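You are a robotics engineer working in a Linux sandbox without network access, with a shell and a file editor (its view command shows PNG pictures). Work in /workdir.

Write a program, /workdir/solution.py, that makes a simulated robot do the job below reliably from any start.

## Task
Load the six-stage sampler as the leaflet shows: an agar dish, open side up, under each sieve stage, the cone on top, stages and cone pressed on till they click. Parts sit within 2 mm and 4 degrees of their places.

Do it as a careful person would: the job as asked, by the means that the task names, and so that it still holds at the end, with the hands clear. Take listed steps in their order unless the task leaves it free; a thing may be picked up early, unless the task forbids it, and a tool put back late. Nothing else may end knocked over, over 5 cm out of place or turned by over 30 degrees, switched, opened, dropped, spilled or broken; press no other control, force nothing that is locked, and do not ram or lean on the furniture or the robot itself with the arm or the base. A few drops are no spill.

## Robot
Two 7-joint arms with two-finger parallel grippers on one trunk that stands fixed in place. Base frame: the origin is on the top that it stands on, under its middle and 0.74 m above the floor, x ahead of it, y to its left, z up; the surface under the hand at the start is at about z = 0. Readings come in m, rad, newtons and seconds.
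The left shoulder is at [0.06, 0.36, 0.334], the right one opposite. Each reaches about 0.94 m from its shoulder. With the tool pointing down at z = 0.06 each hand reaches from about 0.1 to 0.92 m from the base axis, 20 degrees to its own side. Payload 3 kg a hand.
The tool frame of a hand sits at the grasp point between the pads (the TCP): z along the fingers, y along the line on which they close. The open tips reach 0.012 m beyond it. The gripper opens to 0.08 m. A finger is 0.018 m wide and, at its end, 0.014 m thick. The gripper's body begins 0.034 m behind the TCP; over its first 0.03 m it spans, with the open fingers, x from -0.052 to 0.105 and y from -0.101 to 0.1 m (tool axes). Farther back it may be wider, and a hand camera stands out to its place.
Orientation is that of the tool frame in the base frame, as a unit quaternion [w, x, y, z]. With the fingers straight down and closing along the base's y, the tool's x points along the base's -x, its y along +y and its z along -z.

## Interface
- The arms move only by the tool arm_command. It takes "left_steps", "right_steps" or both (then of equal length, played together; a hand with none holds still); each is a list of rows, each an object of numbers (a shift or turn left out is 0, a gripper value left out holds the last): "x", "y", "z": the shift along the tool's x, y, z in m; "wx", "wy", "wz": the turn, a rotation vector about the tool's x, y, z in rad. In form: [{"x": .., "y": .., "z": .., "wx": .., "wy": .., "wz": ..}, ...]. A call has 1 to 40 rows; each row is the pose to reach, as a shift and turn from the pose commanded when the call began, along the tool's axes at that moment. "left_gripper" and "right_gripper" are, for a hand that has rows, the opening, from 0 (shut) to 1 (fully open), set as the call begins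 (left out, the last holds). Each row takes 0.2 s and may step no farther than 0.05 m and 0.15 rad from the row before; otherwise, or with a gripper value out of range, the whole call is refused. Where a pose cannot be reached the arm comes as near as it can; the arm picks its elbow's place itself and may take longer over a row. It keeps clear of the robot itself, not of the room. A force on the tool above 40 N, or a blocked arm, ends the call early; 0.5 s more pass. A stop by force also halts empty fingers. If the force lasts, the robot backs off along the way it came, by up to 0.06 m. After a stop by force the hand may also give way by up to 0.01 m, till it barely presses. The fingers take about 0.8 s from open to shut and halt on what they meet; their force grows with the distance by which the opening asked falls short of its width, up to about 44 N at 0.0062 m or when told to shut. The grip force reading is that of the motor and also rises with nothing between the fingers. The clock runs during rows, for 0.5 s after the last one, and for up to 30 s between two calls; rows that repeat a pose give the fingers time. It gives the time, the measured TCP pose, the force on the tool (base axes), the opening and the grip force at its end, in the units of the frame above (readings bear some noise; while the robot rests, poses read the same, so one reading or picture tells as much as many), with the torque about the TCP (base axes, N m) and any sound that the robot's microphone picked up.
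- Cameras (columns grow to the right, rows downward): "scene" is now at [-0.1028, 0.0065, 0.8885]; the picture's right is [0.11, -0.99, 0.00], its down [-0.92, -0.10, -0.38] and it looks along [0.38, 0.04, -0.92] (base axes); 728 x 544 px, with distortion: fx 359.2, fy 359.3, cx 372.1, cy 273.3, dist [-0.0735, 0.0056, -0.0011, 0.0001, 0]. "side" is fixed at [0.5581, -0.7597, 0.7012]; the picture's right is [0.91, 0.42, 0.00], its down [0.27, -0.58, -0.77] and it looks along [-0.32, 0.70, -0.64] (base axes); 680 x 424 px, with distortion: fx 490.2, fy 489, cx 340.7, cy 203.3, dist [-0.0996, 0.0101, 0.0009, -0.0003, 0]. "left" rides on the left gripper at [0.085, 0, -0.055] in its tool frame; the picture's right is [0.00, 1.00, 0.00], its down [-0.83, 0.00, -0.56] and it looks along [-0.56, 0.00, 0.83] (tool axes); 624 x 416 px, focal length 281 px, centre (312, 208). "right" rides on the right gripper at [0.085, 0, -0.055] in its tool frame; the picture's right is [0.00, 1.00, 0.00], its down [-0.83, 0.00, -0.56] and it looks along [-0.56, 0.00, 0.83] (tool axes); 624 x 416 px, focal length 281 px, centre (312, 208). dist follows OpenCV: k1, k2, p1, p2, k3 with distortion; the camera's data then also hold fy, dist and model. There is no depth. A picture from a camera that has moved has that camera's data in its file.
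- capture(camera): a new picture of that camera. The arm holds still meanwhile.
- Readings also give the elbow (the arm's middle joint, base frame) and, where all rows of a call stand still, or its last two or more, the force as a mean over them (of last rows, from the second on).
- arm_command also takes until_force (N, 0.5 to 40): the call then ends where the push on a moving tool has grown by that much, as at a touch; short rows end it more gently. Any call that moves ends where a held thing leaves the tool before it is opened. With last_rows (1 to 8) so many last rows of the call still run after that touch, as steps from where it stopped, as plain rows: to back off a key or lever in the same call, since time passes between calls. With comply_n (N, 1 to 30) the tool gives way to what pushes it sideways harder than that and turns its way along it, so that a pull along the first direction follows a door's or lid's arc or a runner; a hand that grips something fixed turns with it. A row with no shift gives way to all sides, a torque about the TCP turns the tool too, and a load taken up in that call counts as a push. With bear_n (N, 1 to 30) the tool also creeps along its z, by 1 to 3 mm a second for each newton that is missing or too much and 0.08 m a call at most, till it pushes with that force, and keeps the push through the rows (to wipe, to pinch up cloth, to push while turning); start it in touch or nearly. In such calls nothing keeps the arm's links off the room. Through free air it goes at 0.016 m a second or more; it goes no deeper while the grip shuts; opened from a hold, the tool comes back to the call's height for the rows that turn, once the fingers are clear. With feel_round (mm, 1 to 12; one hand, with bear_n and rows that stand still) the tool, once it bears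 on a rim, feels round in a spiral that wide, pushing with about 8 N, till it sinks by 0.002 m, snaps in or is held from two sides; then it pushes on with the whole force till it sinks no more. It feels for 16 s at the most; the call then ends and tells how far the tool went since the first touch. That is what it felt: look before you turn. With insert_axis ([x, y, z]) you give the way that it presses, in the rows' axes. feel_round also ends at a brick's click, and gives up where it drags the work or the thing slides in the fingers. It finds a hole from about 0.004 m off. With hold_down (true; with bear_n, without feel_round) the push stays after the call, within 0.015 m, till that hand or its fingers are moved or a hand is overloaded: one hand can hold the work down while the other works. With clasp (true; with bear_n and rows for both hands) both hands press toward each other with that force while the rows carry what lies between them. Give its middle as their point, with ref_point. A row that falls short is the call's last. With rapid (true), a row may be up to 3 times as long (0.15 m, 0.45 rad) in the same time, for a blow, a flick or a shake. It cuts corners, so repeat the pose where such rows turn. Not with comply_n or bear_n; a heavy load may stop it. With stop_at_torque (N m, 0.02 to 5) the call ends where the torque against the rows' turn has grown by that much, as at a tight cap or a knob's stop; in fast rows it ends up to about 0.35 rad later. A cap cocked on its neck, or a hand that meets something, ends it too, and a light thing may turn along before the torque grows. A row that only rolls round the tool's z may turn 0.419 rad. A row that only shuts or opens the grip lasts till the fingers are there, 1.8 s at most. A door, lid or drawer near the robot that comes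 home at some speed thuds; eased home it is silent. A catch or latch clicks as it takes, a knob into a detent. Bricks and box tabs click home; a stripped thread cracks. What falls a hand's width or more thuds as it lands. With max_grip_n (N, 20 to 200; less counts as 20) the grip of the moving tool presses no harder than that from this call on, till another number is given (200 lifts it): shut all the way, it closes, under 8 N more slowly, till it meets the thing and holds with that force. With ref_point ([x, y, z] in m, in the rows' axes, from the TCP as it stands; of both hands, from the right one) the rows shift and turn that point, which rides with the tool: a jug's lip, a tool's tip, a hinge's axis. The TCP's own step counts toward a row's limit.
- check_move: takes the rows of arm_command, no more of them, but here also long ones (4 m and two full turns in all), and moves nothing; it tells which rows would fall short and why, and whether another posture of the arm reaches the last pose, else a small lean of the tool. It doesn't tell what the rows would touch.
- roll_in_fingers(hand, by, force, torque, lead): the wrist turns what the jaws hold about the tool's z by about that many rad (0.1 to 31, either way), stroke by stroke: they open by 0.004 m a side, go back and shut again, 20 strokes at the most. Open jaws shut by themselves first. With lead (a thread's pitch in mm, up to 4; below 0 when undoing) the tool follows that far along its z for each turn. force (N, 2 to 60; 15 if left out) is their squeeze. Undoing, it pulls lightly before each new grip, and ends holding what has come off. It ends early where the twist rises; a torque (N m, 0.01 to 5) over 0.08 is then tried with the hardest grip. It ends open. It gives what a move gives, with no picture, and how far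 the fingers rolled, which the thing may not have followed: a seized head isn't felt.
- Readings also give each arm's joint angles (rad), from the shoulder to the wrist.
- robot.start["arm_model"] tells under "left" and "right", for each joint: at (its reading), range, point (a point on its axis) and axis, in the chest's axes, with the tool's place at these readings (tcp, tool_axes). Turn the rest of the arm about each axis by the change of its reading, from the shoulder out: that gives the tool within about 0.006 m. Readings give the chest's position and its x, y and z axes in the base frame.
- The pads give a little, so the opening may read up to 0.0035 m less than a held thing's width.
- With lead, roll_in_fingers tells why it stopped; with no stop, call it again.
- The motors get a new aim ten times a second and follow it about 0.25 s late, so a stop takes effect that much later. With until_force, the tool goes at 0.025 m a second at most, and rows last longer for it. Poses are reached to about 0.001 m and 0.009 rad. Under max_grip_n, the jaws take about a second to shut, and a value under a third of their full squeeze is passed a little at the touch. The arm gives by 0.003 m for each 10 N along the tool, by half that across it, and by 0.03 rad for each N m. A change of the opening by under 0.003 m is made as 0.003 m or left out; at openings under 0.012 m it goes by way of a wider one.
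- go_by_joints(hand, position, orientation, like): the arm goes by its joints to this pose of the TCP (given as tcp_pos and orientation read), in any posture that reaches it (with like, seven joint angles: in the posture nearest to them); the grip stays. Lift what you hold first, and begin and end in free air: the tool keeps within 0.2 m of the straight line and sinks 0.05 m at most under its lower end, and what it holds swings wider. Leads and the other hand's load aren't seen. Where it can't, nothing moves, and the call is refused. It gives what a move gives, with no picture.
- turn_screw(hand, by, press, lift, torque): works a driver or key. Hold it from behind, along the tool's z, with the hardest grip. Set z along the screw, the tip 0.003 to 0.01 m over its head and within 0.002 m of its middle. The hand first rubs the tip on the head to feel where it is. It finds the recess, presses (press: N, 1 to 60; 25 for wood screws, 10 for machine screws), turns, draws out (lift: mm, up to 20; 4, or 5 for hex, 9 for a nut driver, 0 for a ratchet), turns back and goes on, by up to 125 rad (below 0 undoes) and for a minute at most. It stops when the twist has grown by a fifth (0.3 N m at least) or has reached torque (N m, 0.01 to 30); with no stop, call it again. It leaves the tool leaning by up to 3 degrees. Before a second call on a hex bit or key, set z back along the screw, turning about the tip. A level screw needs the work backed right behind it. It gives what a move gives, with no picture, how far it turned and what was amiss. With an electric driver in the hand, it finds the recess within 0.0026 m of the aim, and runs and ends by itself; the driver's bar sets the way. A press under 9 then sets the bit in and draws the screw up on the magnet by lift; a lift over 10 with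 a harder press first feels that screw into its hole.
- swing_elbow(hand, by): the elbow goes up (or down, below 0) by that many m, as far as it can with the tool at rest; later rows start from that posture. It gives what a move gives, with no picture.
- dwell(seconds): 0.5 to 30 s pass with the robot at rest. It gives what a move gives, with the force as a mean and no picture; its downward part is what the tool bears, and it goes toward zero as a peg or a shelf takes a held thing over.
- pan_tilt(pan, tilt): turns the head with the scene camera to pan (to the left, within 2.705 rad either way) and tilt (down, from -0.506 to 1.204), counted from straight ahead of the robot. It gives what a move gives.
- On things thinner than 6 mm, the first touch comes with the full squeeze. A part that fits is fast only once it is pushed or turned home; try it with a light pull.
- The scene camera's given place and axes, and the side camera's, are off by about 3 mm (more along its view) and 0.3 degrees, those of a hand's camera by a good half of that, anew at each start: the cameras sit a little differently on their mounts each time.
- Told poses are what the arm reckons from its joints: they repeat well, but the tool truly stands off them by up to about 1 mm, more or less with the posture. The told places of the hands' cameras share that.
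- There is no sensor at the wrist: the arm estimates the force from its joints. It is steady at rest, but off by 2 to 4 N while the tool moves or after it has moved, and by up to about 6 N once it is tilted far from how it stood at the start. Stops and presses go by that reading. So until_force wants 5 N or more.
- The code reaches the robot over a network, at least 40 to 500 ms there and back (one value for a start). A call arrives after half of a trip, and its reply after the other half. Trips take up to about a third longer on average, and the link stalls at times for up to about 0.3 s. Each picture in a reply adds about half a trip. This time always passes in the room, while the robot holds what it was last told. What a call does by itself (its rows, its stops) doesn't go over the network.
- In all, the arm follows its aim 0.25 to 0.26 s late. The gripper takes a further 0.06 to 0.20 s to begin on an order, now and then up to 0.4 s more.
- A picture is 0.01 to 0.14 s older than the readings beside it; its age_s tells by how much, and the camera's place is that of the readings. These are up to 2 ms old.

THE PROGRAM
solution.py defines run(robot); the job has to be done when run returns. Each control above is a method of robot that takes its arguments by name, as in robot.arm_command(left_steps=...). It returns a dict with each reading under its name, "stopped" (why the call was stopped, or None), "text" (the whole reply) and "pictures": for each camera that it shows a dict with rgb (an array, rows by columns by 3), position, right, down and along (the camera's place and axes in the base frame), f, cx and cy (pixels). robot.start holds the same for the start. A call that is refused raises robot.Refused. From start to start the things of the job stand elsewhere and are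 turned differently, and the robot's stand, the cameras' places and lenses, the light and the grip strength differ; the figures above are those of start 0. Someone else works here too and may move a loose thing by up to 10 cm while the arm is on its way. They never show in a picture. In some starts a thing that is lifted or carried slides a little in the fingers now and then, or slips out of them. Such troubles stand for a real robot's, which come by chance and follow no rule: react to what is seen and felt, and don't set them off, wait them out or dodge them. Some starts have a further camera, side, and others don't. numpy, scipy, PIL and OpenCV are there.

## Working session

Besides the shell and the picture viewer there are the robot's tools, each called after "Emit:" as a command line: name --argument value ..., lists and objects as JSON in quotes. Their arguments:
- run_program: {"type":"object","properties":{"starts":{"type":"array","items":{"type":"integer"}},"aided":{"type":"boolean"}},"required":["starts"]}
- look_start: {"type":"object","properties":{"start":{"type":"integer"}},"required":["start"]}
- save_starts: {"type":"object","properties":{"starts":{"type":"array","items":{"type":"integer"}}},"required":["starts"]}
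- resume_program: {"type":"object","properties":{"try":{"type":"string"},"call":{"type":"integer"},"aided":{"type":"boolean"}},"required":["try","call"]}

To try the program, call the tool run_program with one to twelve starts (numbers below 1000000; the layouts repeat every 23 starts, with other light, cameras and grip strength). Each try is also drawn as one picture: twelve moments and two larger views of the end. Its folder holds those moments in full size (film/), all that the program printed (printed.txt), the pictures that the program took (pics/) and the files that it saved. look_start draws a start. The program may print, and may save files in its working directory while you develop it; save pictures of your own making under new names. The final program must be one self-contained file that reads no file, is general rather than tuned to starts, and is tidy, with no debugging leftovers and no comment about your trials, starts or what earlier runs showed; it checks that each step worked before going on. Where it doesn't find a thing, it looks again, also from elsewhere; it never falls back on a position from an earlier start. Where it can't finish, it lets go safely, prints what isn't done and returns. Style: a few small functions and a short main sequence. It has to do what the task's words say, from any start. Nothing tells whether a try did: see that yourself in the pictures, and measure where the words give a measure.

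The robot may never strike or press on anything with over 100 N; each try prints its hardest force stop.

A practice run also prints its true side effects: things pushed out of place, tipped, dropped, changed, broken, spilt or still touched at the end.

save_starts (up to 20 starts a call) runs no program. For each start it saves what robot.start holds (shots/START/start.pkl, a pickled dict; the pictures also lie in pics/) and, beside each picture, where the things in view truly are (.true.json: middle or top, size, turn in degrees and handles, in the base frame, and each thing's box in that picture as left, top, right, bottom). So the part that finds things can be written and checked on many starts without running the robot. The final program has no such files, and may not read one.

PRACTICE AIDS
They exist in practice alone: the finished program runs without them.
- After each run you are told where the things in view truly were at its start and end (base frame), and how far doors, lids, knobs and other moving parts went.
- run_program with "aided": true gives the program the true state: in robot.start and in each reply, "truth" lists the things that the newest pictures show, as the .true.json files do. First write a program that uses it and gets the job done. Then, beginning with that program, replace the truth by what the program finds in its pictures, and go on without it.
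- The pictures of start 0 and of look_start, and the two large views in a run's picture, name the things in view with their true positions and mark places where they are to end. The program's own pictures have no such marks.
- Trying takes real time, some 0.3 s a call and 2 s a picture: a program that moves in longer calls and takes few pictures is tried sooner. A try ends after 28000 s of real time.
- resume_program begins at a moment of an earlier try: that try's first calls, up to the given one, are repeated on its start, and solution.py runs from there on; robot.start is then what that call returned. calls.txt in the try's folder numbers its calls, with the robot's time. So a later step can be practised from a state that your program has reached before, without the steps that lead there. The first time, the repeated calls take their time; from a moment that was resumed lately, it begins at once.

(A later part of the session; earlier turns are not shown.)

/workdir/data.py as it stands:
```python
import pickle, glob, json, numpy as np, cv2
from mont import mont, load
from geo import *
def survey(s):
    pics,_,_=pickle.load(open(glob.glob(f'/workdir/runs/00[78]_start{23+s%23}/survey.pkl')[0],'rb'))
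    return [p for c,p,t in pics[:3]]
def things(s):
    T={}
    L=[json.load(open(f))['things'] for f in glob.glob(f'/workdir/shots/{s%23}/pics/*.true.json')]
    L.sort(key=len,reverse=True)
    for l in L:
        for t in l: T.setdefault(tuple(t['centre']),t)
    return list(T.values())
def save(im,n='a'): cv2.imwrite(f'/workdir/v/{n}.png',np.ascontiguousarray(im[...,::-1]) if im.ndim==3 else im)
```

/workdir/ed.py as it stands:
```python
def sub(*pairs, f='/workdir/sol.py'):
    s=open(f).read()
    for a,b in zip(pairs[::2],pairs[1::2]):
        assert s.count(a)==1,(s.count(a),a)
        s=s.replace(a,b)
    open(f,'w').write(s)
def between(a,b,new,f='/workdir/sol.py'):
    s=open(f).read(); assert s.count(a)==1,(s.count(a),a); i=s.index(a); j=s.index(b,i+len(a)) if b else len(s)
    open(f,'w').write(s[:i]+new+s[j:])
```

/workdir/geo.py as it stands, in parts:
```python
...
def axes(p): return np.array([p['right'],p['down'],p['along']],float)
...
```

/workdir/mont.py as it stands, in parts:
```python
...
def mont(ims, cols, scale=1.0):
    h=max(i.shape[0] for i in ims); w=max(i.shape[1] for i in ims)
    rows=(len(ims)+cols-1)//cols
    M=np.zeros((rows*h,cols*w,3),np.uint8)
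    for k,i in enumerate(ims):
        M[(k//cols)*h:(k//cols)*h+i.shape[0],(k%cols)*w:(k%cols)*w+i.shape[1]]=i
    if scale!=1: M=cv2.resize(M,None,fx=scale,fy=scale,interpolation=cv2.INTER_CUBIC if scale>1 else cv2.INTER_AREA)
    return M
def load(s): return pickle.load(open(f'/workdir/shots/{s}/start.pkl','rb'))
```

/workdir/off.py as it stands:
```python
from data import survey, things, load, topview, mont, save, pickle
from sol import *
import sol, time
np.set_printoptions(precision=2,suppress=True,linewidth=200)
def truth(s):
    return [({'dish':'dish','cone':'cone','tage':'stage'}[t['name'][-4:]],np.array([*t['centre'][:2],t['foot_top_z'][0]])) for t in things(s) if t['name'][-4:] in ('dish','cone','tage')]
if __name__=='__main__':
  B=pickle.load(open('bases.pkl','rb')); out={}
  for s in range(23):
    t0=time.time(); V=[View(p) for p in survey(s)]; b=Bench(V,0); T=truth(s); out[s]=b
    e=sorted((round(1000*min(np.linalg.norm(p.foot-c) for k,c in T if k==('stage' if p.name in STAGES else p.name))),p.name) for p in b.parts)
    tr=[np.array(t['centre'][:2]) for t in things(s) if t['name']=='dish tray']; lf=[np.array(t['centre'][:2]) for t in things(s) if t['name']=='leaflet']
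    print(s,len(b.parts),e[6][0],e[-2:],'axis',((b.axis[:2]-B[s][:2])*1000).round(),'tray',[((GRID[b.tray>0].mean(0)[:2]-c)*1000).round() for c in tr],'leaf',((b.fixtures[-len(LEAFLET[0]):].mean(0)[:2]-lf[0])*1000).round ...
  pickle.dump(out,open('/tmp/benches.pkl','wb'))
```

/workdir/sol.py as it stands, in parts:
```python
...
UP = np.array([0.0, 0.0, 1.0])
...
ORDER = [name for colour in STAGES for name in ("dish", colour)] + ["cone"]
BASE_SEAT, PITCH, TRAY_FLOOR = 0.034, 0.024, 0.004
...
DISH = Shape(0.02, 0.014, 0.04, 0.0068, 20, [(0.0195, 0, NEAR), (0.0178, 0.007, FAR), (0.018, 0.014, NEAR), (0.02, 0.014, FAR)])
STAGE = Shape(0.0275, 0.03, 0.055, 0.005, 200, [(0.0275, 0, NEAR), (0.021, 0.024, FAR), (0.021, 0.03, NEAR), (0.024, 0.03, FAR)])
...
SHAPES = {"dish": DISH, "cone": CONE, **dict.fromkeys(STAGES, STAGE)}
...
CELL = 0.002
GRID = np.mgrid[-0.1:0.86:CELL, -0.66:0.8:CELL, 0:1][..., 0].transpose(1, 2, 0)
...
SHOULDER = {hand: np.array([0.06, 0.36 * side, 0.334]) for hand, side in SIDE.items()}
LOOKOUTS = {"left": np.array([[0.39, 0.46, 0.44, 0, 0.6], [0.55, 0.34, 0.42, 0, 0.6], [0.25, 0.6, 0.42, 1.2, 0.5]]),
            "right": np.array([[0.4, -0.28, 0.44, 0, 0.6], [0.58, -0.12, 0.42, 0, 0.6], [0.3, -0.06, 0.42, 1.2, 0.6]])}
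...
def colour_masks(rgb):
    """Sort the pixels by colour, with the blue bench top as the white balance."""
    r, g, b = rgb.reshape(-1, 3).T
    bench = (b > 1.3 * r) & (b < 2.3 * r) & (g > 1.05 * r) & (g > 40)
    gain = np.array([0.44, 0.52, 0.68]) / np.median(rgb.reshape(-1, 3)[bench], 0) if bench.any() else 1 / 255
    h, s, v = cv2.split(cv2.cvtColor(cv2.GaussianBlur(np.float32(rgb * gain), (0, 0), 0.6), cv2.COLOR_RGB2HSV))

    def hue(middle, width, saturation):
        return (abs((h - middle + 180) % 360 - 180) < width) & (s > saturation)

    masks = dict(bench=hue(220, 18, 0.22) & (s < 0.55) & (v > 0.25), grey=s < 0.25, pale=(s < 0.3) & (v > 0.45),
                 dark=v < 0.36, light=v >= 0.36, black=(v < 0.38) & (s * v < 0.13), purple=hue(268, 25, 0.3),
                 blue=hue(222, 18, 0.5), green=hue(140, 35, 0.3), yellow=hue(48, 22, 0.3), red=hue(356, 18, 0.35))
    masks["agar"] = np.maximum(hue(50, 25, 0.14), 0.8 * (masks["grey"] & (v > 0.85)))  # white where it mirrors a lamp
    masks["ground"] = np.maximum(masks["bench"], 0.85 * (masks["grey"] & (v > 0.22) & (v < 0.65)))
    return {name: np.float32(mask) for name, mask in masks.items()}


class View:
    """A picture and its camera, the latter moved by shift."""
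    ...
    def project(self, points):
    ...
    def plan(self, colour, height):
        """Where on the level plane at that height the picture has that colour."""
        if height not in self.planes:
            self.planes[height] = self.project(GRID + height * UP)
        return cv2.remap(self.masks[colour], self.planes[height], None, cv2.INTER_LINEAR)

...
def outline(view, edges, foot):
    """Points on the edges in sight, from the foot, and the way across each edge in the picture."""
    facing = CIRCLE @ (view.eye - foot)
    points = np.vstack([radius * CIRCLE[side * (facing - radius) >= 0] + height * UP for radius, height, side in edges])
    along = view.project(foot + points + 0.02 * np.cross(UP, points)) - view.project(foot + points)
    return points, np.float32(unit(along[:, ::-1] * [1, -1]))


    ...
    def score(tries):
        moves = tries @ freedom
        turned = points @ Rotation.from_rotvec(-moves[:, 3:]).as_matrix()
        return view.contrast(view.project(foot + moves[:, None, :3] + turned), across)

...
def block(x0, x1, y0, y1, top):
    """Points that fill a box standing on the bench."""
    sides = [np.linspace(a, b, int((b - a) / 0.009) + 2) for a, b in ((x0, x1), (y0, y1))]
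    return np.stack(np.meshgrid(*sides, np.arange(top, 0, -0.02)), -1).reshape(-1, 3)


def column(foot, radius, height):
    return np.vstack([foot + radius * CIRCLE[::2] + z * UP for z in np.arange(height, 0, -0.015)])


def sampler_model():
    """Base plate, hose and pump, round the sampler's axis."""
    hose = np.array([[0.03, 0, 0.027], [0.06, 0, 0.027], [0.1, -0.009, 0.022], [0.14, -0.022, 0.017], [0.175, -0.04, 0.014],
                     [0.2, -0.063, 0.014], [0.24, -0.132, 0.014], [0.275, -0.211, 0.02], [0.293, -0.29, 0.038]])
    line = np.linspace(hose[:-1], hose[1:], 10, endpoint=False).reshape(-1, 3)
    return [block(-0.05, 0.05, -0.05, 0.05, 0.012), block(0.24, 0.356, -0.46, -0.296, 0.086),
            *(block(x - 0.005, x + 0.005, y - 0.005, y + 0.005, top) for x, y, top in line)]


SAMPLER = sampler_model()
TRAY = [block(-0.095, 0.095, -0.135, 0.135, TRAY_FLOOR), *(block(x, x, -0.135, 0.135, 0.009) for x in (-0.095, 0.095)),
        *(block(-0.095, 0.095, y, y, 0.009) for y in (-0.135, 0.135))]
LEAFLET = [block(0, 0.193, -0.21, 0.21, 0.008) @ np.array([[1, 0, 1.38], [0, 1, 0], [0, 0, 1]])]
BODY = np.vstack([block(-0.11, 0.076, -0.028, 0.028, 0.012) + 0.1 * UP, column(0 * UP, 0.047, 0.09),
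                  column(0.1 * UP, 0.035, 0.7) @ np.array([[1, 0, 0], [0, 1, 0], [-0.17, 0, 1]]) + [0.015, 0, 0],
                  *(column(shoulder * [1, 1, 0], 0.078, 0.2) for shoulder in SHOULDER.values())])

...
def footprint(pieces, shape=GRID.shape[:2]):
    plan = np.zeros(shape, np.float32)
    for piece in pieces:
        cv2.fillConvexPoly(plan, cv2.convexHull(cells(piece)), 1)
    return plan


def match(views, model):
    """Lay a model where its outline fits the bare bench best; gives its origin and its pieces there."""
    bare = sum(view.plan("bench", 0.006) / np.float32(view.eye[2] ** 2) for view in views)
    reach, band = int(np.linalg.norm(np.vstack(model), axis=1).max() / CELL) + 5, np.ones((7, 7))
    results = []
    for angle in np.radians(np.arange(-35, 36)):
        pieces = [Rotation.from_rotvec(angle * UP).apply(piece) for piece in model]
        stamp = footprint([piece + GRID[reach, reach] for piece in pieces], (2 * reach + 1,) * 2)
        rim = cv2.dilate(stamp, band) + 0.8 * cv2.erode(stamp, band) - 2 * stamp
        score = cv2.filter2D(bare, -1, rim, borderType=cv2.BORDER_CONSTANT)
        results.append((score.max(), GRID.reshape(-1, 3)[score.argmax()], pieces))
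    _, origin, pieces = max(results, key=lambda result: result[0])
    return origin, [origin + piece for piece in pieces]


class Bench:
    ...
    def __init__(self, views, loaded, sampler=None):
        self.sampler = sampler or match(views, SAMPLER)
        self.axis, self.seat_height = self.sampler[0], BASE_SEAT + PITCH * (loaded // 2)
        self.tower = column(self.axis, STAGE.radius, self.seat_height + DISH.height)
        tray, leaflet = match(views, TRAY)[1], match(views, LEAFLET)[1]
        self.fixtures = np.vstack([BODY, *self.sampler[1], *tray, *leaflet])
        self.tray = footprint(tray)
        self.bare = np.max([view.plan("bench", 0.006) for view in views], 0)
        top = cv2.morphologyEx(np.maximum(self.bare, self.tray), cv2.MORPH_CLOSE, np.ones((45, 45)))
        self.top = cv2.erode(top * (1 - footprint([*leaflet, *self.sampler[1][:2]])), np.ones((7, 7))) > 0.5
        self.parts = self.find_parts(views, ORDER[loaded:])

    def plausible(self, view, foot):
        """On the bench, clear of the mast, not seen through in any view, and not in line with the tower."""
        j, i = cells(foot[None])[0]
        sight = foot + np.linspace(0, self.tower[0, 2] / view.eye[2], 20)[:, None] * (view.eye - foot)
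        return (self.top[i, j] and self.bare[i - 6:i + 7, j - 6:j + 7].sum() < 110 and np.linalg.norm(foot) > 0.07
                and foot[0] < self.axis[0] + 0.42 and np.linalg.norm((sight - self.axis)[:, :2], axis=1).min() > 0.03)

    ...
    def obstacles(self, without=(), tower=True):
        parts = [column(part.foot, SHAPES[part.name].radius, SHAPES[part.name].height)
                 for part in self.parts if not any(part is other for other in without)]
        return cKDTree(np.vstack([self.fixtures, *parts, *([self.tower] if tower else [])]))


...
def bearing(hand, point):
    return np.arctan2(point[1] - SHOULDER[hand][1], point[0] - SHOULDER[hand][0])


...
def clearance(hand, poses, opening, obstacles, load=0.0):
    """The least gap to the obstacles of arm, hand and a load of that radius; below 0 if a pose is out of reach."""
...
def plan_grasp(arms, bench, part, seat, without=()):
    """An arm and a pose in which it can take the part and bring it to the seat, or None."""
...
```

View /workdir/v/a.png

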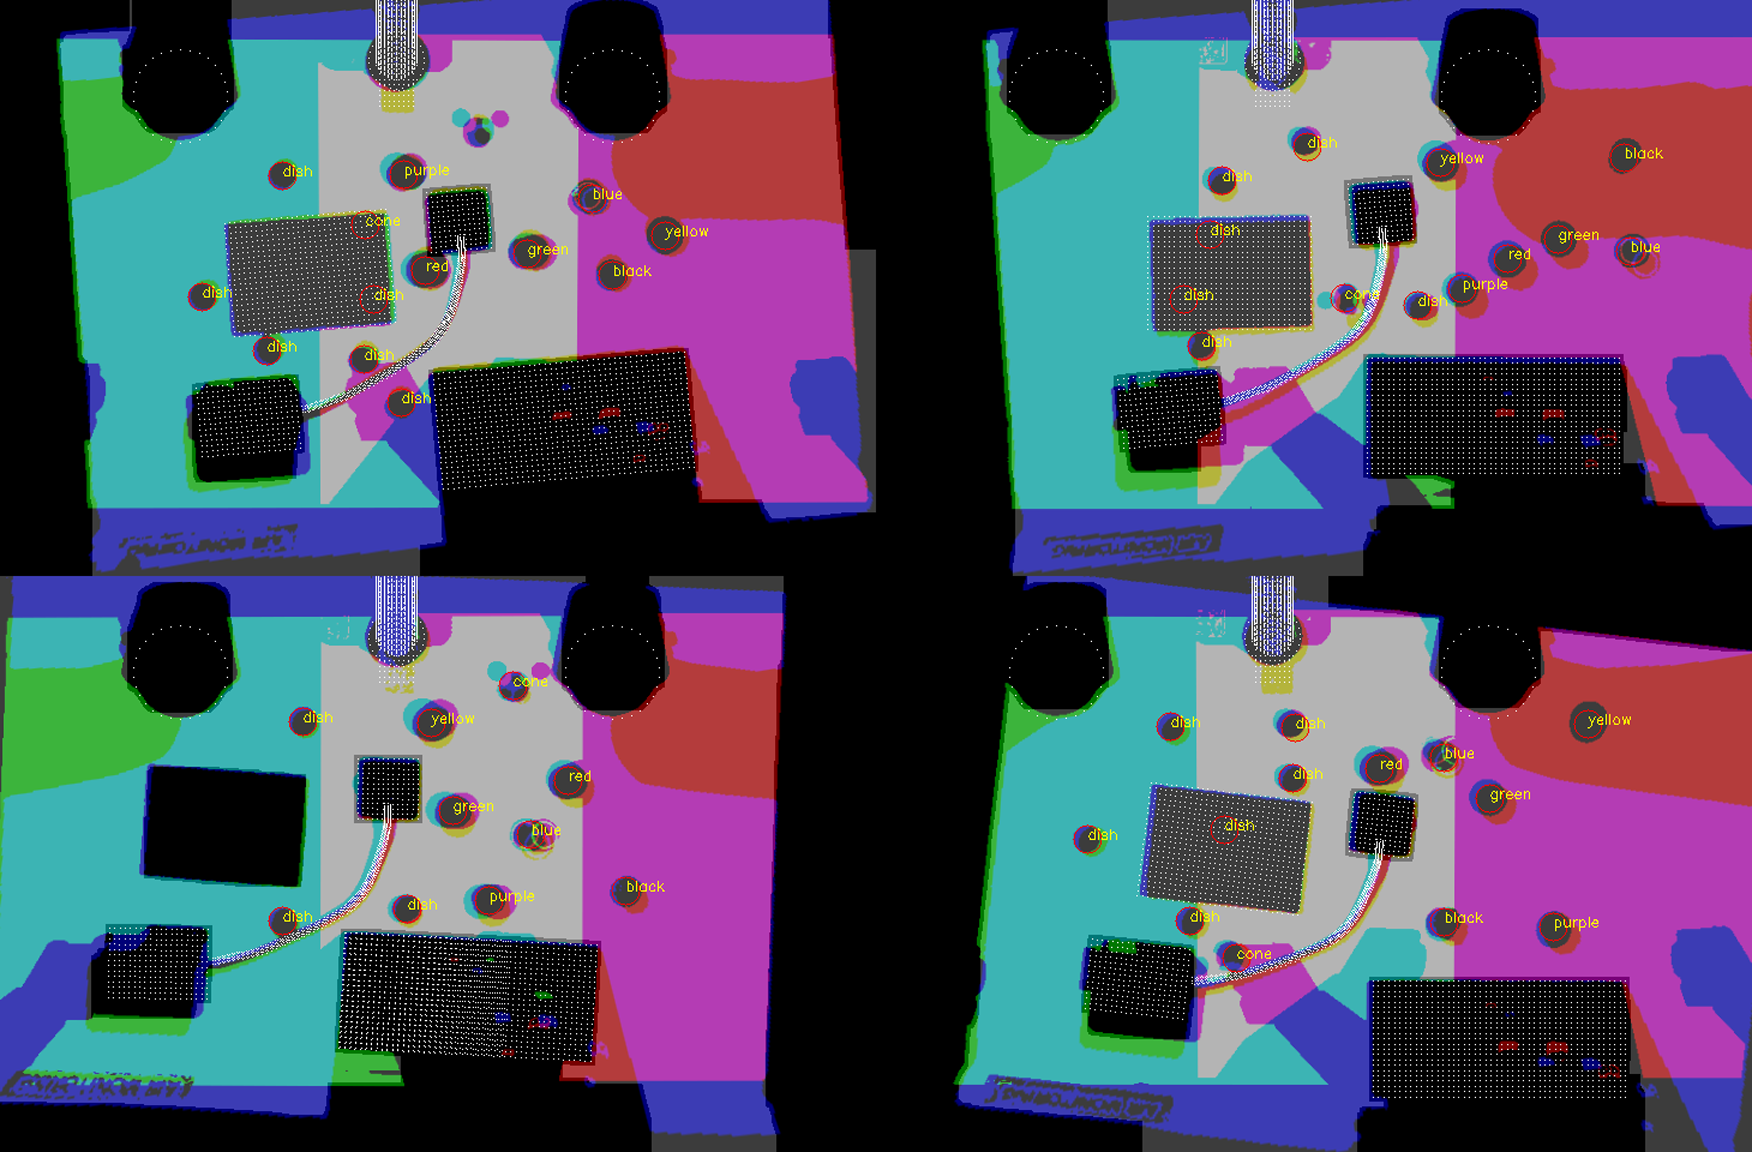

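```bash
cd /workdir && python - <<'E'
from ed import *
between('def match(views, model):','    reach, band','''def match(views, model, taken=(), attached=()):
    """Lay a model where its outline fits the bare bench best, away from taken pieces; gives its origin and pieces."""
    bare = sum(np.maximum(view.plan("bench", 0.006), footprint(taken)) / np.float32(view.eye[2] ** 2) for view in views)
''')
sub('''        pieces = [Rotation.from_rotvec(angle * UP).apply(piece) for piece in model]
        stamp = footprint([piece + GRID[reach, reach] for piece in pieces], (2 * reach + 1,) * 2)
''','''        turn = Rotation.from_rotvec(angle * UP)
        stamp = footprint([turn.apply(piece) + GRID[reach, reach] for piece in model], (2 * reach + 1,) * 2)
''','''[score.argmax()], pieces))
    _, origin, pieces = max(results, key=lambda result: result[0])
    return origin, [origin + piece for piece in pieces]''','''[score.argmax()], turn))
    _, origin, turn = max(results, key=lambda result: result[0])
    return origin, [origin + turn.apply(piece) for piece in (*attached, *model)]''',
'''    """Base plate, hose and pump, round the sampler's axis."""''','''    """Base plate and hose, round the sampler's axis."""''',
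''' block(0.24, 0.356, -0.46, -0.296, 0.086),
            *(''',''' *(''',
'SAMPLER = sampler_model()\n','SAMPLER = sampler_model()\nPUMP = [block(0.236, 0.356, -0.458, -0.292, 0.086)]\n',
'sampler or match(views, SAMPLER)','sampler or match(views, SAMPLER, attached=PUMP)',
'''        tray, leaflet = match(views, TRAY)[1], match(views, LEAFLET)[1]
''','''        leaflet = match(views, LEAFLET)[1]
        tray = match(views, TRAY, taken=leaflet)[1]
''',
'''dark=v < 0.36, light=v >= 0.36, black''','''dark=np.clip((0.42 - v) / 0.16, 0, 1), light=v > 0.33, black''',
'''(self.top[i, j] and self.bare[i - 6:i + 7, j - 6:j + 7].sum() < 110 and''','''(self.top[i, j] and self.bare[i - 6:i + 7, j - 6:j + 7].mean() < 0.95 and''')
E
python off.py | cut -c1-130; cat > t.py <<'E'
from off import *
B=pickle.load(open('/tmp/benches.pkl','rb'))
class A:
    def __init__(s,h): s.hand=h; s.pose=LOOKOUTS[h][0]
    def can_follow(s,p): return True
arms=[A('left'),A('right')]
for s in range(23):
    b=B[s]; line=''; t0=time.time()
    for k,name in enumerate(ORDER):
        b.seat_height=BASE_SEAT+PITCH*(k//2); b.tower=column(b.axis,STAGE.radius,b.seat_height+DISH.height)
        p=min((p for p in b.parts if p.name==name),key=lambda p:np.linalg.norm(p.foot-b.axis))
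        r=plan_grasp(arms,b,p,b.axis+b.seat_height*UP)
        if r:
            g=clearance(r[0].hand,r[1][None],SHAPES[name].grip+.01,b.obstacles([p]))
            line+=f' {r[0].hand[0]}{r[1][4]*10:.0f}'+(f'(g{g*1000:.0f})' if g<0.005 else '')
        else: line+=f' NONE[{name} {p.foot[:2]}]'
        b.parts=[q for q in b.parts if q is not p]
    print(s,line,round(time.time()-t0))
E
python t.py
```

```text
0 13 3 [(4, 'yellow'), (7, 'green')] axis [-4. -2.] tray [array([2., 2.])] leaf [-2. -3.] 4.3
1 13 2 [(5, 'green'), (146, 'blue')] axis [-2. -4.] tray [array([4., 4.])] leaf [-1. -3.] 4.0
2 13 3 [(5, 'green'), (7, 'purple')] axis [-4.  0.] tray [] leaf [-0. -1.] 4.0
3 13 5 [(7, 'dish'), (7, 'purple')] axis [-5. -4.] tray [] leaf [ 0. -1.] 4.1
4 13 3 [(4, 'dish'), (6, 'red')] axis [-2.  0.] tray [array([-0.,  2.])] leaf [-2.  1.] 4.1
5 13 4 [(8, 'dish'), (9, 'dish')] axis [-1. -1.] tray [array([ 2., -3.])] leaf [-1. -0.] 4.0
6 13 2 [(3, 'purple'), (3, 'yellow')] axis [-4. -3.] tray [] leaf [-2. -1.] 4.1
7 13 2 [(3, 'yellow'), (6, 'cone')] axis [-1. -2.] tray [array([-0.,  3.])] leaf [1. 0.] 4.0
8 13 2 [(5, 'dish'), (5, 'purple')] axis [-2.  0.] tray [array([ 3., -5.])] leaf [-1. -2.] 3.9
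9 13 2 [(3, 'red'), (3, 'yellow')] axis [-3. -1.] tray [] leaf [-1. -1.] 4.0
10 13 2 [(3, 'dish'), (5, 'dish')] axis [ 1. -1.] tray [] leaf [-1.  1.] 4.9
11 13 4 [(5, 'blue'), (5, 'green')] axis [-2. -2.] tray [array([-1., -2.])] leaf [-3. -1.] 4.1
12 13 2 [(3, 'red'), (4, 'black')] axis [-1. -1.] tray [array([-1., -0.])] leaf [-2.  1.] 4.1
13 13 4 [(7, 'dish'), (10, 'cone')] axis [-2. -5.] tray [array([-2., -1.])] leaf [-5.  8.] 4.2
14 13 5 [(7, 'dish'), (8, 'dish')] axis [ 0. -3.] tray [] leaf [ -4. -12.] 4.3
15 13 3 [(5, 'green'), (8, 'dish')] axis [-2. -1.] tray [] leaf [-2.  1.] 4.3
16 13 2 [(3, 'green'), (4, 'dish')] axis [-2. -1.] tray [array([-1.,  1.])] leaf [-3. -2.] 4.2
17 13 3 [(4, 'green'), (11, 'dish')] axis [-8. -2.] tray [array([-1., -0.])] leaf [-0. -1.] 4.1
18 13 2 [(3, 'yellow'), (9, 'dish')] axis [-3. -4.] tray [array([4., 1.])] leaf [ 2. -1.] 4.1
19 10 3 [(4, 'black'), (4, 'cone')] axis [-7.  0.] tray [] leaf [-2. -2.] 4.0
20 13 3 [(5, 'dish'), (6, 'red')] axis [-1. -1.] tray [array([-3.,  0.])] leaf [-2. -3.] 4.2
21 13 4 [(5, 'red'), (7, 'purple')] axis [-3. -6.] tray [array([0., 3.])] leaf [-4.  6.] 4.1
22 13 3 [(4, 'yellow'), (5, 'dish')] axis [-3. -4.] tray [array([-2., -4.])] leaf [-0. -4.] 4.1
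0  l3 l2 r2 NONE[purple [0.19 0.39]] r2 l4 r3 r0 l3 NONE[yellow [0.01 0.21]] r8 l2 l0 12
1  l0 l2 r2 r3 l3 l6 r3 r0 l0 r0 r0 l3 l2 12
2  l3 l4 r3 l9 l3 l3 r0 l3 r2 l3 r2 l7 l2 10
3  l2 l2 l0 r0 r0 r0 r2 l2 r3 l2 r6 l3 l0 13
4  l0 l2 l0 r0 r0 r0 r2 l3 l0 l2 r0 l2 l2 13
5  l4 l2 r0 l2 r0 l2 r0 l2 r0 l2 NONE[dish [ 0.62 -0.04]] l6 l0 12
6  r0 l3 l3 r6(g1) l0 l2 r2 r0 r2 l2 l0 r0 l0 12
7  l0 l0 r2 l2 l2 l2 r3 l0 l0 l2 r4(g3) l0 l2 14
8  l2 r2 r0 l0 l2 l2 r2 l2 r0 l0 r3 l2 l0 14
9  l2 l2 r0 l3 l0 l0 r3 l7 r9 l2 r4 r3 r0 13
10  l2 l2 r2 r0 r0 l2 r4 l6 l6 l2 r2 l3 l2 12
11  r0 l2 l9 l2 r2 l2 l4 l0 r2 r0 r2 r0 l7 14
12  l0 l4 l6(g4) r2 l0 l2 r0 l0 l6 r0 r3 l2 l0 13
13  r0 l2 r3 l2 r2 r0 l6 l4 l2 l6 r2 r0 l0 13
14  r0 l2 r3 l3 r0 l2 l2 l2 r2 l9 r2 l3 l0 12
15  l4 l2 r0 r2 l0 l7 l4(g5) l2 l6 l3 r2 r0 r3 14
16  l3 l3 r0 r0 r2 l4 r0 l3 r3 l4 l6 l2 l2 12
17  r3 l3 l3 l3 r2 l3 r2 l3 r2 r0(g2) l7(g4) l3 l2 11
18  r9 l7 l0 r0 r0 l2 r3 l3 l4 l2 r2 l2 l2 14Traceback (most recent call last):
  File "/workdir/t.py", line 11, in <module>
    p=min((p for p in b.parts if p.name==name),key=lambda p:np.linalg.norm(p.foot-b.axis))
ValueError: min() iterable argument is empty
```

```bash
cd /workdir && cat > t2.py <<'E'
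from off import *
B=pickle.load(open('/tmp/benches.pkl','rb')); print(GRID[B[19].tray>0].mean(0))
def scores(bare,model,inner):
    reach, band = int(np.linalg.norm(np.vstack(model), axis=1).max() / CELL) + 5, np.ones((7, 7)); S=[]
    for angle in np.radians(np.arange(-35, 36,1.)):
        turn = Rotation.from_rotvec(angle * UP)
        stamp = footprint([turn.apply(piece) + GRID[reach, reach] for piece in model], (2 * reach + 1,) * 2)
        rim = cv2.dilate(stamp, band) + inner * cv2.erode(stamp, band) - 2 * stamp
        S.append(cv2.filter2D(bare, -1, rim, borderType=cv2.BORDER_CONSTANT))
    S=np.max(S,0); S[GRID[...,0]<0.1]=-1e9; S[GRID[...,0]>0.7]=-1e9; c=GRID.reshape(-1,3)[S.argmax()]; S2=S*(np.linalg.norm(GRID-c,axis=-1)>0.12)
    return f'{c[:2]} {S.max():.0f} / {S2.max():.0f} {GRID.reshape(-1,3)[S2.argmax()][:2]}'
for s in (19,0,5,13,14,21,22):
    V=[View(p) for p in survey(s)]; w=(1,1,0.5); P=[v.plan('bench',0.006) for v in V]
    bare=np.float32(np.max(P,0)+0.5*(P[0]+P[1]))
    print(s,'T',scores(bare,TRAY,0.8),'L',scores(bare,LEAFLET,0.8),'S',scores(bare,SAMPLER,0.8))
E
python t2.py
```

```text
[0.78 0.13 0.  ]
19 T [0.6  0.05] 1115 / 907 [0.61 0.19] L [0.5  0.12] 1709 / 183 [0.65 0.8 ] S [ 0.25 -0.01] 1723 / 734 [ 0.28 -0.2 ]
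0 T [0.59 0.04] 1142 / 1064 [ 0.32 -0.25] L [0.49 0.12] 1453 / 308 [0.65 0.12] S [ 0.22 -0.01] 2197 / 771 [ 0.27 -0.16]
5 T [ 0.35 -0.12] 1301 / 893 [0.66 0.22] L [0.57 0.3 ] 1171 / 296 [ 0.53 -0.66] S [0.3  0.19] 2212 / 903 [ 0.32 -0.02]
13 T [ 0.35 -0.08] 1196 / 797 [0.67 0.3 ] L [0.57 0.38] 1003 / 473 [ 0.11 -0.66] S [0.31 0.18] 1771 / 815 [0.33 0.01]
14 T [ 0.35 -0.1 ] 1266 / 866 [0.63 0.29] L [0.54 0.37] 1025 / 242 [0.66 0.38] S [0.28 0.16] 2082 / 859 [ 0.32 -0.02]
21 T [ 0.38 -0.12] 1021 / 804 [0.64 0.26] L [0.53 0.32] 1225 / 334 [0.68 0.35] S [0.29 0.13] 2050 / 884 [ 0.34 -0.04]
22 T [ 0.27 -0.23] 1201 / 1116 [0.53 0.26] L [0.45 0.17] 1721 / 360 [0.56 0.23] S [0.18 0.02] 2070 / 813 [ 0.22 -0.14]
```

```bash
cd /workdir && python - <<'E'
from ed import *
between('def match(views, model,','    reach, band','''def match(bare, model, taken=(), attached=()):
    """Lay a model where its outline fits the bare bench best, away from taken pieces; gives its origin and pieces."""
    free = cv2.erode(1 - footprint(taken), np.ones((75, 75)))
''')
sub('score = cv2.filter2D(bare, -1, rim,','score = free * cv2.filter2D(bare, -1, rim,',
'''        self.sampler = sampler or match(views,''','''        self.bare = np.max([view.plan("bench", 0.006) * (1.0 if view.eye[2] < 0.7 else 0.6) for view in views], 0)
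        self.sampler = sampler or match(self.bare,''','match(views, LEAFLET)','match(self.bare, LEAFLET)','match(views, TRAY, taken=leaflet)','match(self.bare, TRAY, taken=[*leaflet, *BODY])',
'''        self.bare = np.max([view.plan("bench", 0.006) for view in views], 0)
''','',
'BODY = np.vstack([block','BODY = [block','for shoulder in SHOULDER.values())])','for shoulder in SHOULDER.values())]','np.vstack([BODY, ','np.vstack([*BODY, ',
'''                  column(0.1 * UP''','''        column(0.1 * UP''','''                  *(column(shoulder''','''        *(column(shoulder''')
E
python off.py | cut -c1-130 | awk '{printf "%s | ", $0} NR%2==0{print ""}' | sed 's/array//g; s/  */ /g'
cat > dbg.py <<'E'


# ================= development only
import pickle as _pk
_LOG = []
np.set_printoptions(precision=2, suppress=True, linewidth=200)
_fit, _run = fit, run
_S = {}
def fit(view, edges, foot, freedom, *a, **k):
    r = _fit(view, edges, foot, freedom, *a, **k)
    import sys
    f = sys._getframe(1); who = f.f_code.co_name
    if who == 'centre': who = f.f_back.f_code.co_name
    if who not in ('find_parts',):
        t = view.picture.get('truth'); e = ''
        if t and who != 'calibrate':
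            t = min(t, key=lambda t: np.linalg.norm(np.array(t['centre']) - r[0] - [0, 0, t['size'][2] / 2]) + 0.02 * (abs(t['size'][2] - max(x[1] for x in edges)) > 0.007))
            e = f"true-fit {(np.array([*t['centre'][:2], t['foot_top_z'][0]]) - r[0]) * 1000} tilt {t['tilt']}"
        print(f"  fit {who} pic{view.picture.get('n')} d{(r[0] - foot) * 1000} turn {np.degrees(np.linalg.norm(r[1])):.1f} sc {r[2]:.2f} {e}")
        p = {k: v for k, v in view.picture.items() if k != 'rgb'}
        _LOG.append(dict(who=who, pic=p, png=cv2.imencode('.png', view.picture['rgb'])[1], eye=view.eye, edges=edges, foot=foot, freedom=freedom, out=r))
    return r
class _Spy:
    def __init__(s, r): s.r = r; s.n = 0
    def __getattr__(s, k):
        f = getattr(s.r, k)
        if k in ('start', 'Refused'): return f
        def g(**a):
            rep = f(**a); s.n += 1
            if k == 'capture':
                for p in rep['pictures'].values(): p['truth'] = rep.get('truth'); p['n'] = s.n
            if k == 'check_move' and 'short' in rep['text']: print('  check', rep['text'][:130])
            if k == 'arm_command':
                h = 'left' if 'left_steps' in a else 'right'; F = np.array(rep[h + '_wrist_force'])
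                if rep['stopped'] or rep.get('heard') or np.linalg.norm(F) > 7 or a.get(h + '_gripper') == 0:
                    print(f"  c{s.n} t{rep['time_s']} {h} {np.array(rep[h + '_tcp_pos']) * 1000} F{F} o{rep[h + '_opening']} q3 {rep[h + '_joint angles'][2]}", rep['stopped'] or '', rep.get('heard') or '')
            return rep
        return g
def _wrap(name, show):
    f = globals()[name]
    def g(*a, **k):
        try: r = f(*a, **k)
        except Setback as e: print('!!', name, e); raise
        t = show(a, r)
        if t: print(name, t)
        return r
    globals()[name] = g
_wrap('calibrate', lambda a, r: f"{a[0].hand} mount {a[0].mount * 1000} axis {a[0].axis * 1000}")
_wrap('plan_grasp', lambda a, r: f"{a[2].name} {a[2].foot * 1000} " + (f"{r[0].hand} twist {r[1][3] - bearing(r[0].hand, r[1]):.2f} lean {r[1][4]}" if r else 'NONE'))
def run(robot):
    try: _run(_Spy(robot))
    finally: _pk.dump(_LOG, open('fits.pkl', 'wb'))
E
cat sol.py dbg.py > solution.py
```

```text
0 13 3 [(4, 'yellow'), (7, 'green')] axis [-8. -8.] tray [([ 4., -6.])] leaf [ 0. -1.] 4.8 | 1 13 2 [(5, 'green'), (146, 'blue')] axis [-2. -6.] tray [([ 4., -4.])] leaf [-1. -3.] 4.6 | 
2 13 3 [(5, 'green'), (7, 'purple')] axis [-6. 2.] tray [] leaf [-0. -1.] 4.7 | 3 13 5 [(7, 'dish'), (7, 'purple')] axis [-11. -2.] tray [] leaf [ 2. -1.] 5.5 | 
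4 13 3 [(4, 'dish'), (6, 'red')] axis [-2. -4.] tray [([-0., -8.])] leaf [0. 1.] 5.3 | 5 13 4 [(8, 'dish'), (9, 'dish')] axis [-1. -1.] tray [([4., 3.])] leaf [-1. -0.] 4.3 | 
6 13 2 [(3, 'purple'), (3, 'yellow')] axis [-4. -3.] tray [] leaf [-2. 1.] 4.3 | 7 13 2 [(3, 'yellow'), (6, 'cone')] axis [-5. -2.] tray [([-2., -1.])] leaf [1. 2.] 4.2 | 
8 13 2 [(5, 'dish'), (5, 'purple')] axis [-4. -2.] tray [([-5., 3.])] leaf [-1. -2.] 4.2 | 9 13 2 [(3, 'red'), (3, 'yellow')] axis [-3. -1.] tray [] leaf [-0. 1.] 4.2 | 
10 13 2 [(3, 'dish'), (5, 'dish')] axis [ 1. -1.] tray [] leaf [-1. 1.] 4.1 | 11 13 4 [(5, 'blue'), (5, 'green')] axis [-4. -4.] tray [([-5., -4.])] leaf [-3. -1.] 4.3 | 
12 13 2 [(3, 'red'), (4, 'black')] axis [-1. -1.] tray [([-1., -2.])] leaf [-2. 1.] 4.4 | 13 13 4 [(7, 'dish'), (10, 'cone')] axis [-4. -7.] tray [([-4., -1.])] leaf [-5. 8.] 4.5 | 
14 13 5 [(7, 'dish'), (8, 'dish')] axis [ 2. -5.] tray [] leaf [-2. 6.] 4.5 | 15 13 3 [(5, 'green'), (8, 'dish')] axis [-0. -3.] tray [] leaf [-2. 1.] 4.5 | 
16 13 2 [(3, 'green'), (4, 'dish')] axis [-2. -3.] tray [([-1., 1.])] leaf [-3. -0.] 4.2 | 17 13 3 [(4, 'green'), (11, 'dish')] axis [-10. -4.] tray [([-5., -2.])] leaf [8. 5.] 4.1 | 
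18 13 2 [(3, 'yellow'), (9, 'dish')] axis [-3. -4.] tray [([ 2., -1.])] leaf [ 2. -1.] 4.2 | 19 13 2 [(4, 'black'), (4, 'cone')] axis [-7. 0.] tray [] leaf [-2. -2.] 4.2 | 
20 13 3 [(5, 'dish'), (6, 'red')] axis [-3. -3.] tray [([ 3., -8.])] leaf [-2. -3.] 4.2 | 21 13 4 [(5, 'red'), (7, 'purple')] axis [-3. -6.] tray [([-6., -5.])] leaf [-2. 5.] 4.3 | 
22 13 3 [(4, 'yellow'), (5, 'dish')] axis [-3. -6.] tray [([-2., -4.])] leaf [-0. -4.] 4.1 | 
```

Emit:
run_program --starts '[9]' --aided true

```text
start 9: the program ran to its end; ended at 220 s after 152 calls; force stops 0; side effects: none; picture: runs/010_start9/film.png
truly, at the start (base frame, m): small agar dish middle [0.271, -0.418, 0.007], turned -174.0 degrees; small agar dish middle [0.478, 0.092, 0.007], turned -148.0 degrees; small agar dish middle [0.467, -0.063, 0.007], turned -164.0 degrees; small agar dish middle [0.189, -0.169, 0.007], turned 139.0 degrees; small agar dish middle [0.293, -0.212, 0.011], turned -18.0 degrees; small agar dish middle [0.148, -0.27, 0.007], turned 164.0 degrees; sieve stage middle [0.428, 0.314, 0.015], turned 172.0 degrees; sieve stage middle [0.328, 0.346, 0.015], turned 67.0 degrees; sieve stage middle [0.506, 0.414, 0.015], turned -88.0 degrees; sieve stage middle [0.215, 0.308, 0.015], turned -175.0 degrees; sieve stage middle [0.397, 0.233, 0.015], turned -86.0 degrees; sieve stage middle [0.367, 0.094, 0.015], turned 128.0 degrees; inlet cone middle [0.166, 0.206, 0.026], turned 93.0 degrees; leaflet middle [0.633, 0.143, 0.133], turned -90.0 degrees
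truly, at the end (base frame, m): small agar dish middle [0.271, -0.418, 0.007], turned -174.0 degrees; small agar dish middle [0.269, 0.052, 0.041], turned 172.0 degrees; small agar dish middle [0.27, 0.052, 0.065], turned -129.0 degrees; small agar dish middle [0.269, 0.053, 0.079], turned 125.0 degrees; small agar dish middle [0.338, -0.137, 0.011], turned -19.0 degrees; small agar dish middle [0.148, -0.27, 0.007], turned 164.0 degrees; sieve stage middle [0.269, 0.053, 0.049], turned 98.0 degrees; sieve stage middle [0.328, 0.346, 0.015], turned 67.0 degrees; sieve stage middle [0.506, 0.414, 0.015], turned -88.0 degrees; sieve stage middle [0.215, 0.308, 0.015], turned -175.0 degrees; sieve stage middle [0.397, 0.233, 0.015], turned -86.0 degrees; sieve stage middle [0.367, 0.094, 0.015], turned 128.0 degrees; inlet cone middle [0.166, 0.206, 0.026], turned 93.0 degrees; dish tray middle [0.333, -0.204, 0.005], turned -91.0 degrees
urn 1.1 sc 1.85 true-fit [-0.66  0.78  0.38] tilt 0
  fit place pic60 d[-0.34  0.01  0.69] turn 0.0 sc 1.61 true-fit [-0.19 -0.8  -0.69] tilt 0
plan_grasp black [427.98 313.07   0.  ] left twist 0.45 lean 0.15
  fit pick pic68 d[-0.29  0.1   0.  ] turn 0.0 sc 1.91 true-fit [0.3  0.83 0.  ] tilt 0
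  c74 t123.6 left [428.  313.   18.2] F[-0.2 -0.5  1.3] o0.0547 q3 -0.227  
  fit seen_hold pic77 d[ 1.47 -2.17 -1.56] turn 0.6 sc 2.25 true-fit [-1.42  2.1   0.77] tilt 1
  c85 t135.3 left [269.6  52.4  53.7] F[-2.   2.2  7.1] o0.0547 q3 -0.003  
  c86 t136.3 left [269.6  52.4  53.5] F[-2.7  3.3 10.3] o0.0547 q3 -0.003  
  c87 t137.2 left [269.6  52.6  53. ] F[-3.2  4.  13.3] o0.0547 q3 -0.002  
  c88 t138.2 left [269.1  52.9  52.3] F[-6.9  4.5 16.5] o0.0547 q3 -0.014  snap
  fit place pic91 d[ 0.84 -1.23 -2.45] turn 0.0 sc 2.25 true-fit [-1.36  1.44  2.45] tilt 0
plan_grasp dish [466.6 -63.6   0. ] right twist -0.15 lean 0.0
  fit pick pic99 d[-0.24  1.37  0.  ] turn 0.0 sc 1.58 true-fit [ 0.64 -0.77  0.  ] tilt 0
  c103 t160.2 right [466.3 -62.4  18.6] F[ 0.1 -0.8  1.3] o0.0385 q3 0.367  
  fit seen_hold pic106 d[ 1.46  2.91 -1.65] turn 1.6 sc 1.39 true-fit [-1.26 -2.41  2.15] tilt 0
  c111 t168.5 right [269.1  52.3  76.8] F[-0.9  0.5  2.3] o0.0384 q3 0.654 stopped in row 1 (right hand): the force on the tool changed by as much as was asked; the commanded pose now lies on the row's line, as far along as the tool got 
SETBACK the right arm was stopped: stopped in row 1 (right hand): the force on the tool changed by as much as was asked; the commanded pose now lies on the row's line, as far along as the tool got
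plan_grasp dish [ 188.69 -170.82    0.  ] left twist 0.60 lean 0.0
  fit pick pic124 d[0.36 1.3  0.  ] turn 0.0 sc 1.67 true-fit [-0.05  0.52  0.  ] tilt 0
  c127 t192.4 left [ 189.1 -169.6   19.1] F[-0.5 -0.5  0.4] o0.0393 q3 0.091  
  fit seen_hold pic130 d[-0.03  0.04 -0.23] turn 0.4 sc 1.85 true-fit [ 0.03 -0.54 -0.07] tilt 0
  c135 t200.0 left [269.3  52.7  90.7] F[-0.7  0.9 -0.4] o0.0393 q3 0.105 stopped in row 1 (left hand): the force on the tool changed by as much as was asked; the commanded pose now lies on the row's line, as far along as the tool got 
SETBACK the left arm was stopped: stopped in row 1 (left hand): the force on the tool changed by as much as was asked; the commanded pose now lies on the row's line, as far along as the tool got
plan_grasp dish [ 294.04 -212.24    4.  ] right twist 0.00 lean 0.3
SETBACK it is not where it was seen
```

```bash
cd /workdir && head -22 runs/010_start9/printed.txt | cut -c1-150; cat > showfits.py <<'E'
import sys, glob
from off import *
def entries(d):
    L=pickle.load(open(glob.glob(f'runs/{d}/fits.pkl')[0],'rb'))
    for e in L:
        e['pic']['rgb']=cv2.imdecode(e['png'],1)
    return L
def view(e):
    v=View(e['pic']); v.eye=e['eye']; return v
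def draw(v,edges,origin,rot=np.zeros(3),size=300,half=0.04,txt=''):
    mid=origin+np.mean([e[1] for e in edges])*UP
    c=v.project(mid); h=v.picture['f']*half/((mid-v.eye)@v.axes[2]); k=size/(2*h)
    M=np.array([[k,0,size/2-k*c[0]],[0,k,size/2-k*c[1]]]); im=cv2.warpAffine(v.picture['rgb'],M,(size,size),flags=cv2.INTER_CUBIC)
    P=outline(v,edges,origin)[0]
    for u in v.project(origin+Rotation.from_rotvec(rot).apply(P)): cv2.circle(im,tuple(np.round((M[:,:2]@u+M[:,2])*8).astype(int).tolist()),6,(255,0,0),-1,cv2.LINE_AA,3)
    cv2.putText(im,txt,(2,14),0,0.5,(0,255,0),1)
    return im
def show(L,cols=6,size=300):
    save(mont([draw(view(e),e['edges'],e['out'][0],e['out'][1],size,0.03 if max(x[1] for x in e['edges'])<0.02 else 0.04,f"{e['who']} {e['pic']['n']}") for e in L],cols))
if __name__=='__main__':
    L=entries(sys.argv[1]); n=[int(a) for a in sys.argv[2:]]
    show([e for e in L if (e['pic']['n'] in n if n else e['who']!='calibrate')])
E
python showfits.py 010_start9
```

```text
  fit calibrate pic10 d[1.21 2.01 0.  ] turn 0.0 sc 2.88 
  fit calibrate pic13 d[ 0.59 -2.23  0.  ] turn 0.0 sc 2.47 
  fit calibrate pic15 d[ 0.37 -0.06  0.  ] turn 0.0 sc 2.51 
  fit calibrate pic18 d[-1.07  1.98  0.  ] turn 0.0 sc 3.04 
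  fit calibrate pic20 d[ 0.17 -0.    0.  ] turn 0.0 sc 2.41 
  fit calibrate pic23 d[ 0.71 -1.65  0.  ] turn 0.0 sc 2.37 
calibrate left mount [-0.22  1.03 -0.04] axis [269.52  52.79   0.  ]
  fit calibrate pic26 d[1.86 1.84 0.  ] turn 0.0 sc 2.52 
  fit calibrate pic29 d[-1.32 -1.88  0.  ] turn 0.0 sc 2.30 
  fit calibrate pic31 d[0.12 0.24 0.  ] turn 0.0 sc 2.28 
  fit calibrate pic34 d[0.5  1.37 0.  ] turn 0.0 sc 2.77 
  fit calibrate pic36 d[0.72 0.   0.  ] turn 0.0 sc 2.13 
  fit calibrate pic39 d[-1.76 -1.64  0.  ] turn 0.0 sc 2.14 
calibrate right mount [-1.29 -0.98  1.64] axis [268.95  52.88   0.  ]
plan_grasp dish [478.33  91.8    0.  ] left twist 0.30 lean 0.15
  fit pick pic47 d[-0.    0.31  0.  ] turn 0.0 sc 1.84 true-fit [-0.33 -0.1   0.  ] tilt 0
  c50 t93.8 left [478.6  91.9  19.8] F[-0.7 -0.9  0.7] o0.0384 q3 -0.115  
  fit seen_hold pic53 d[ 0.51 -0.75 -0.37] turn 1.1 sc 1.85 true-fit [-0.66  0.78  0.38] tilt 0
  fit place pic60 d[-0.34  0.01  0.69] turn 0.0 sc 1.61 true-fit [-0.19 -0.8  -0.69] tilt 0
plan_grasp black [427.98 313.07   0.  ] left twist 0.45 lean 0.15
  fit pick pic68 d[-0.29  0.1   0.  ] turn 0.0 sc 1.91 true-fit [0.3  0.83 0.  ] tilt 0
  c74 t123.6 left [428.  313.   18.2] F[-0.2 -0.5  1.3] o0.0547 q3 -0.227  
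```

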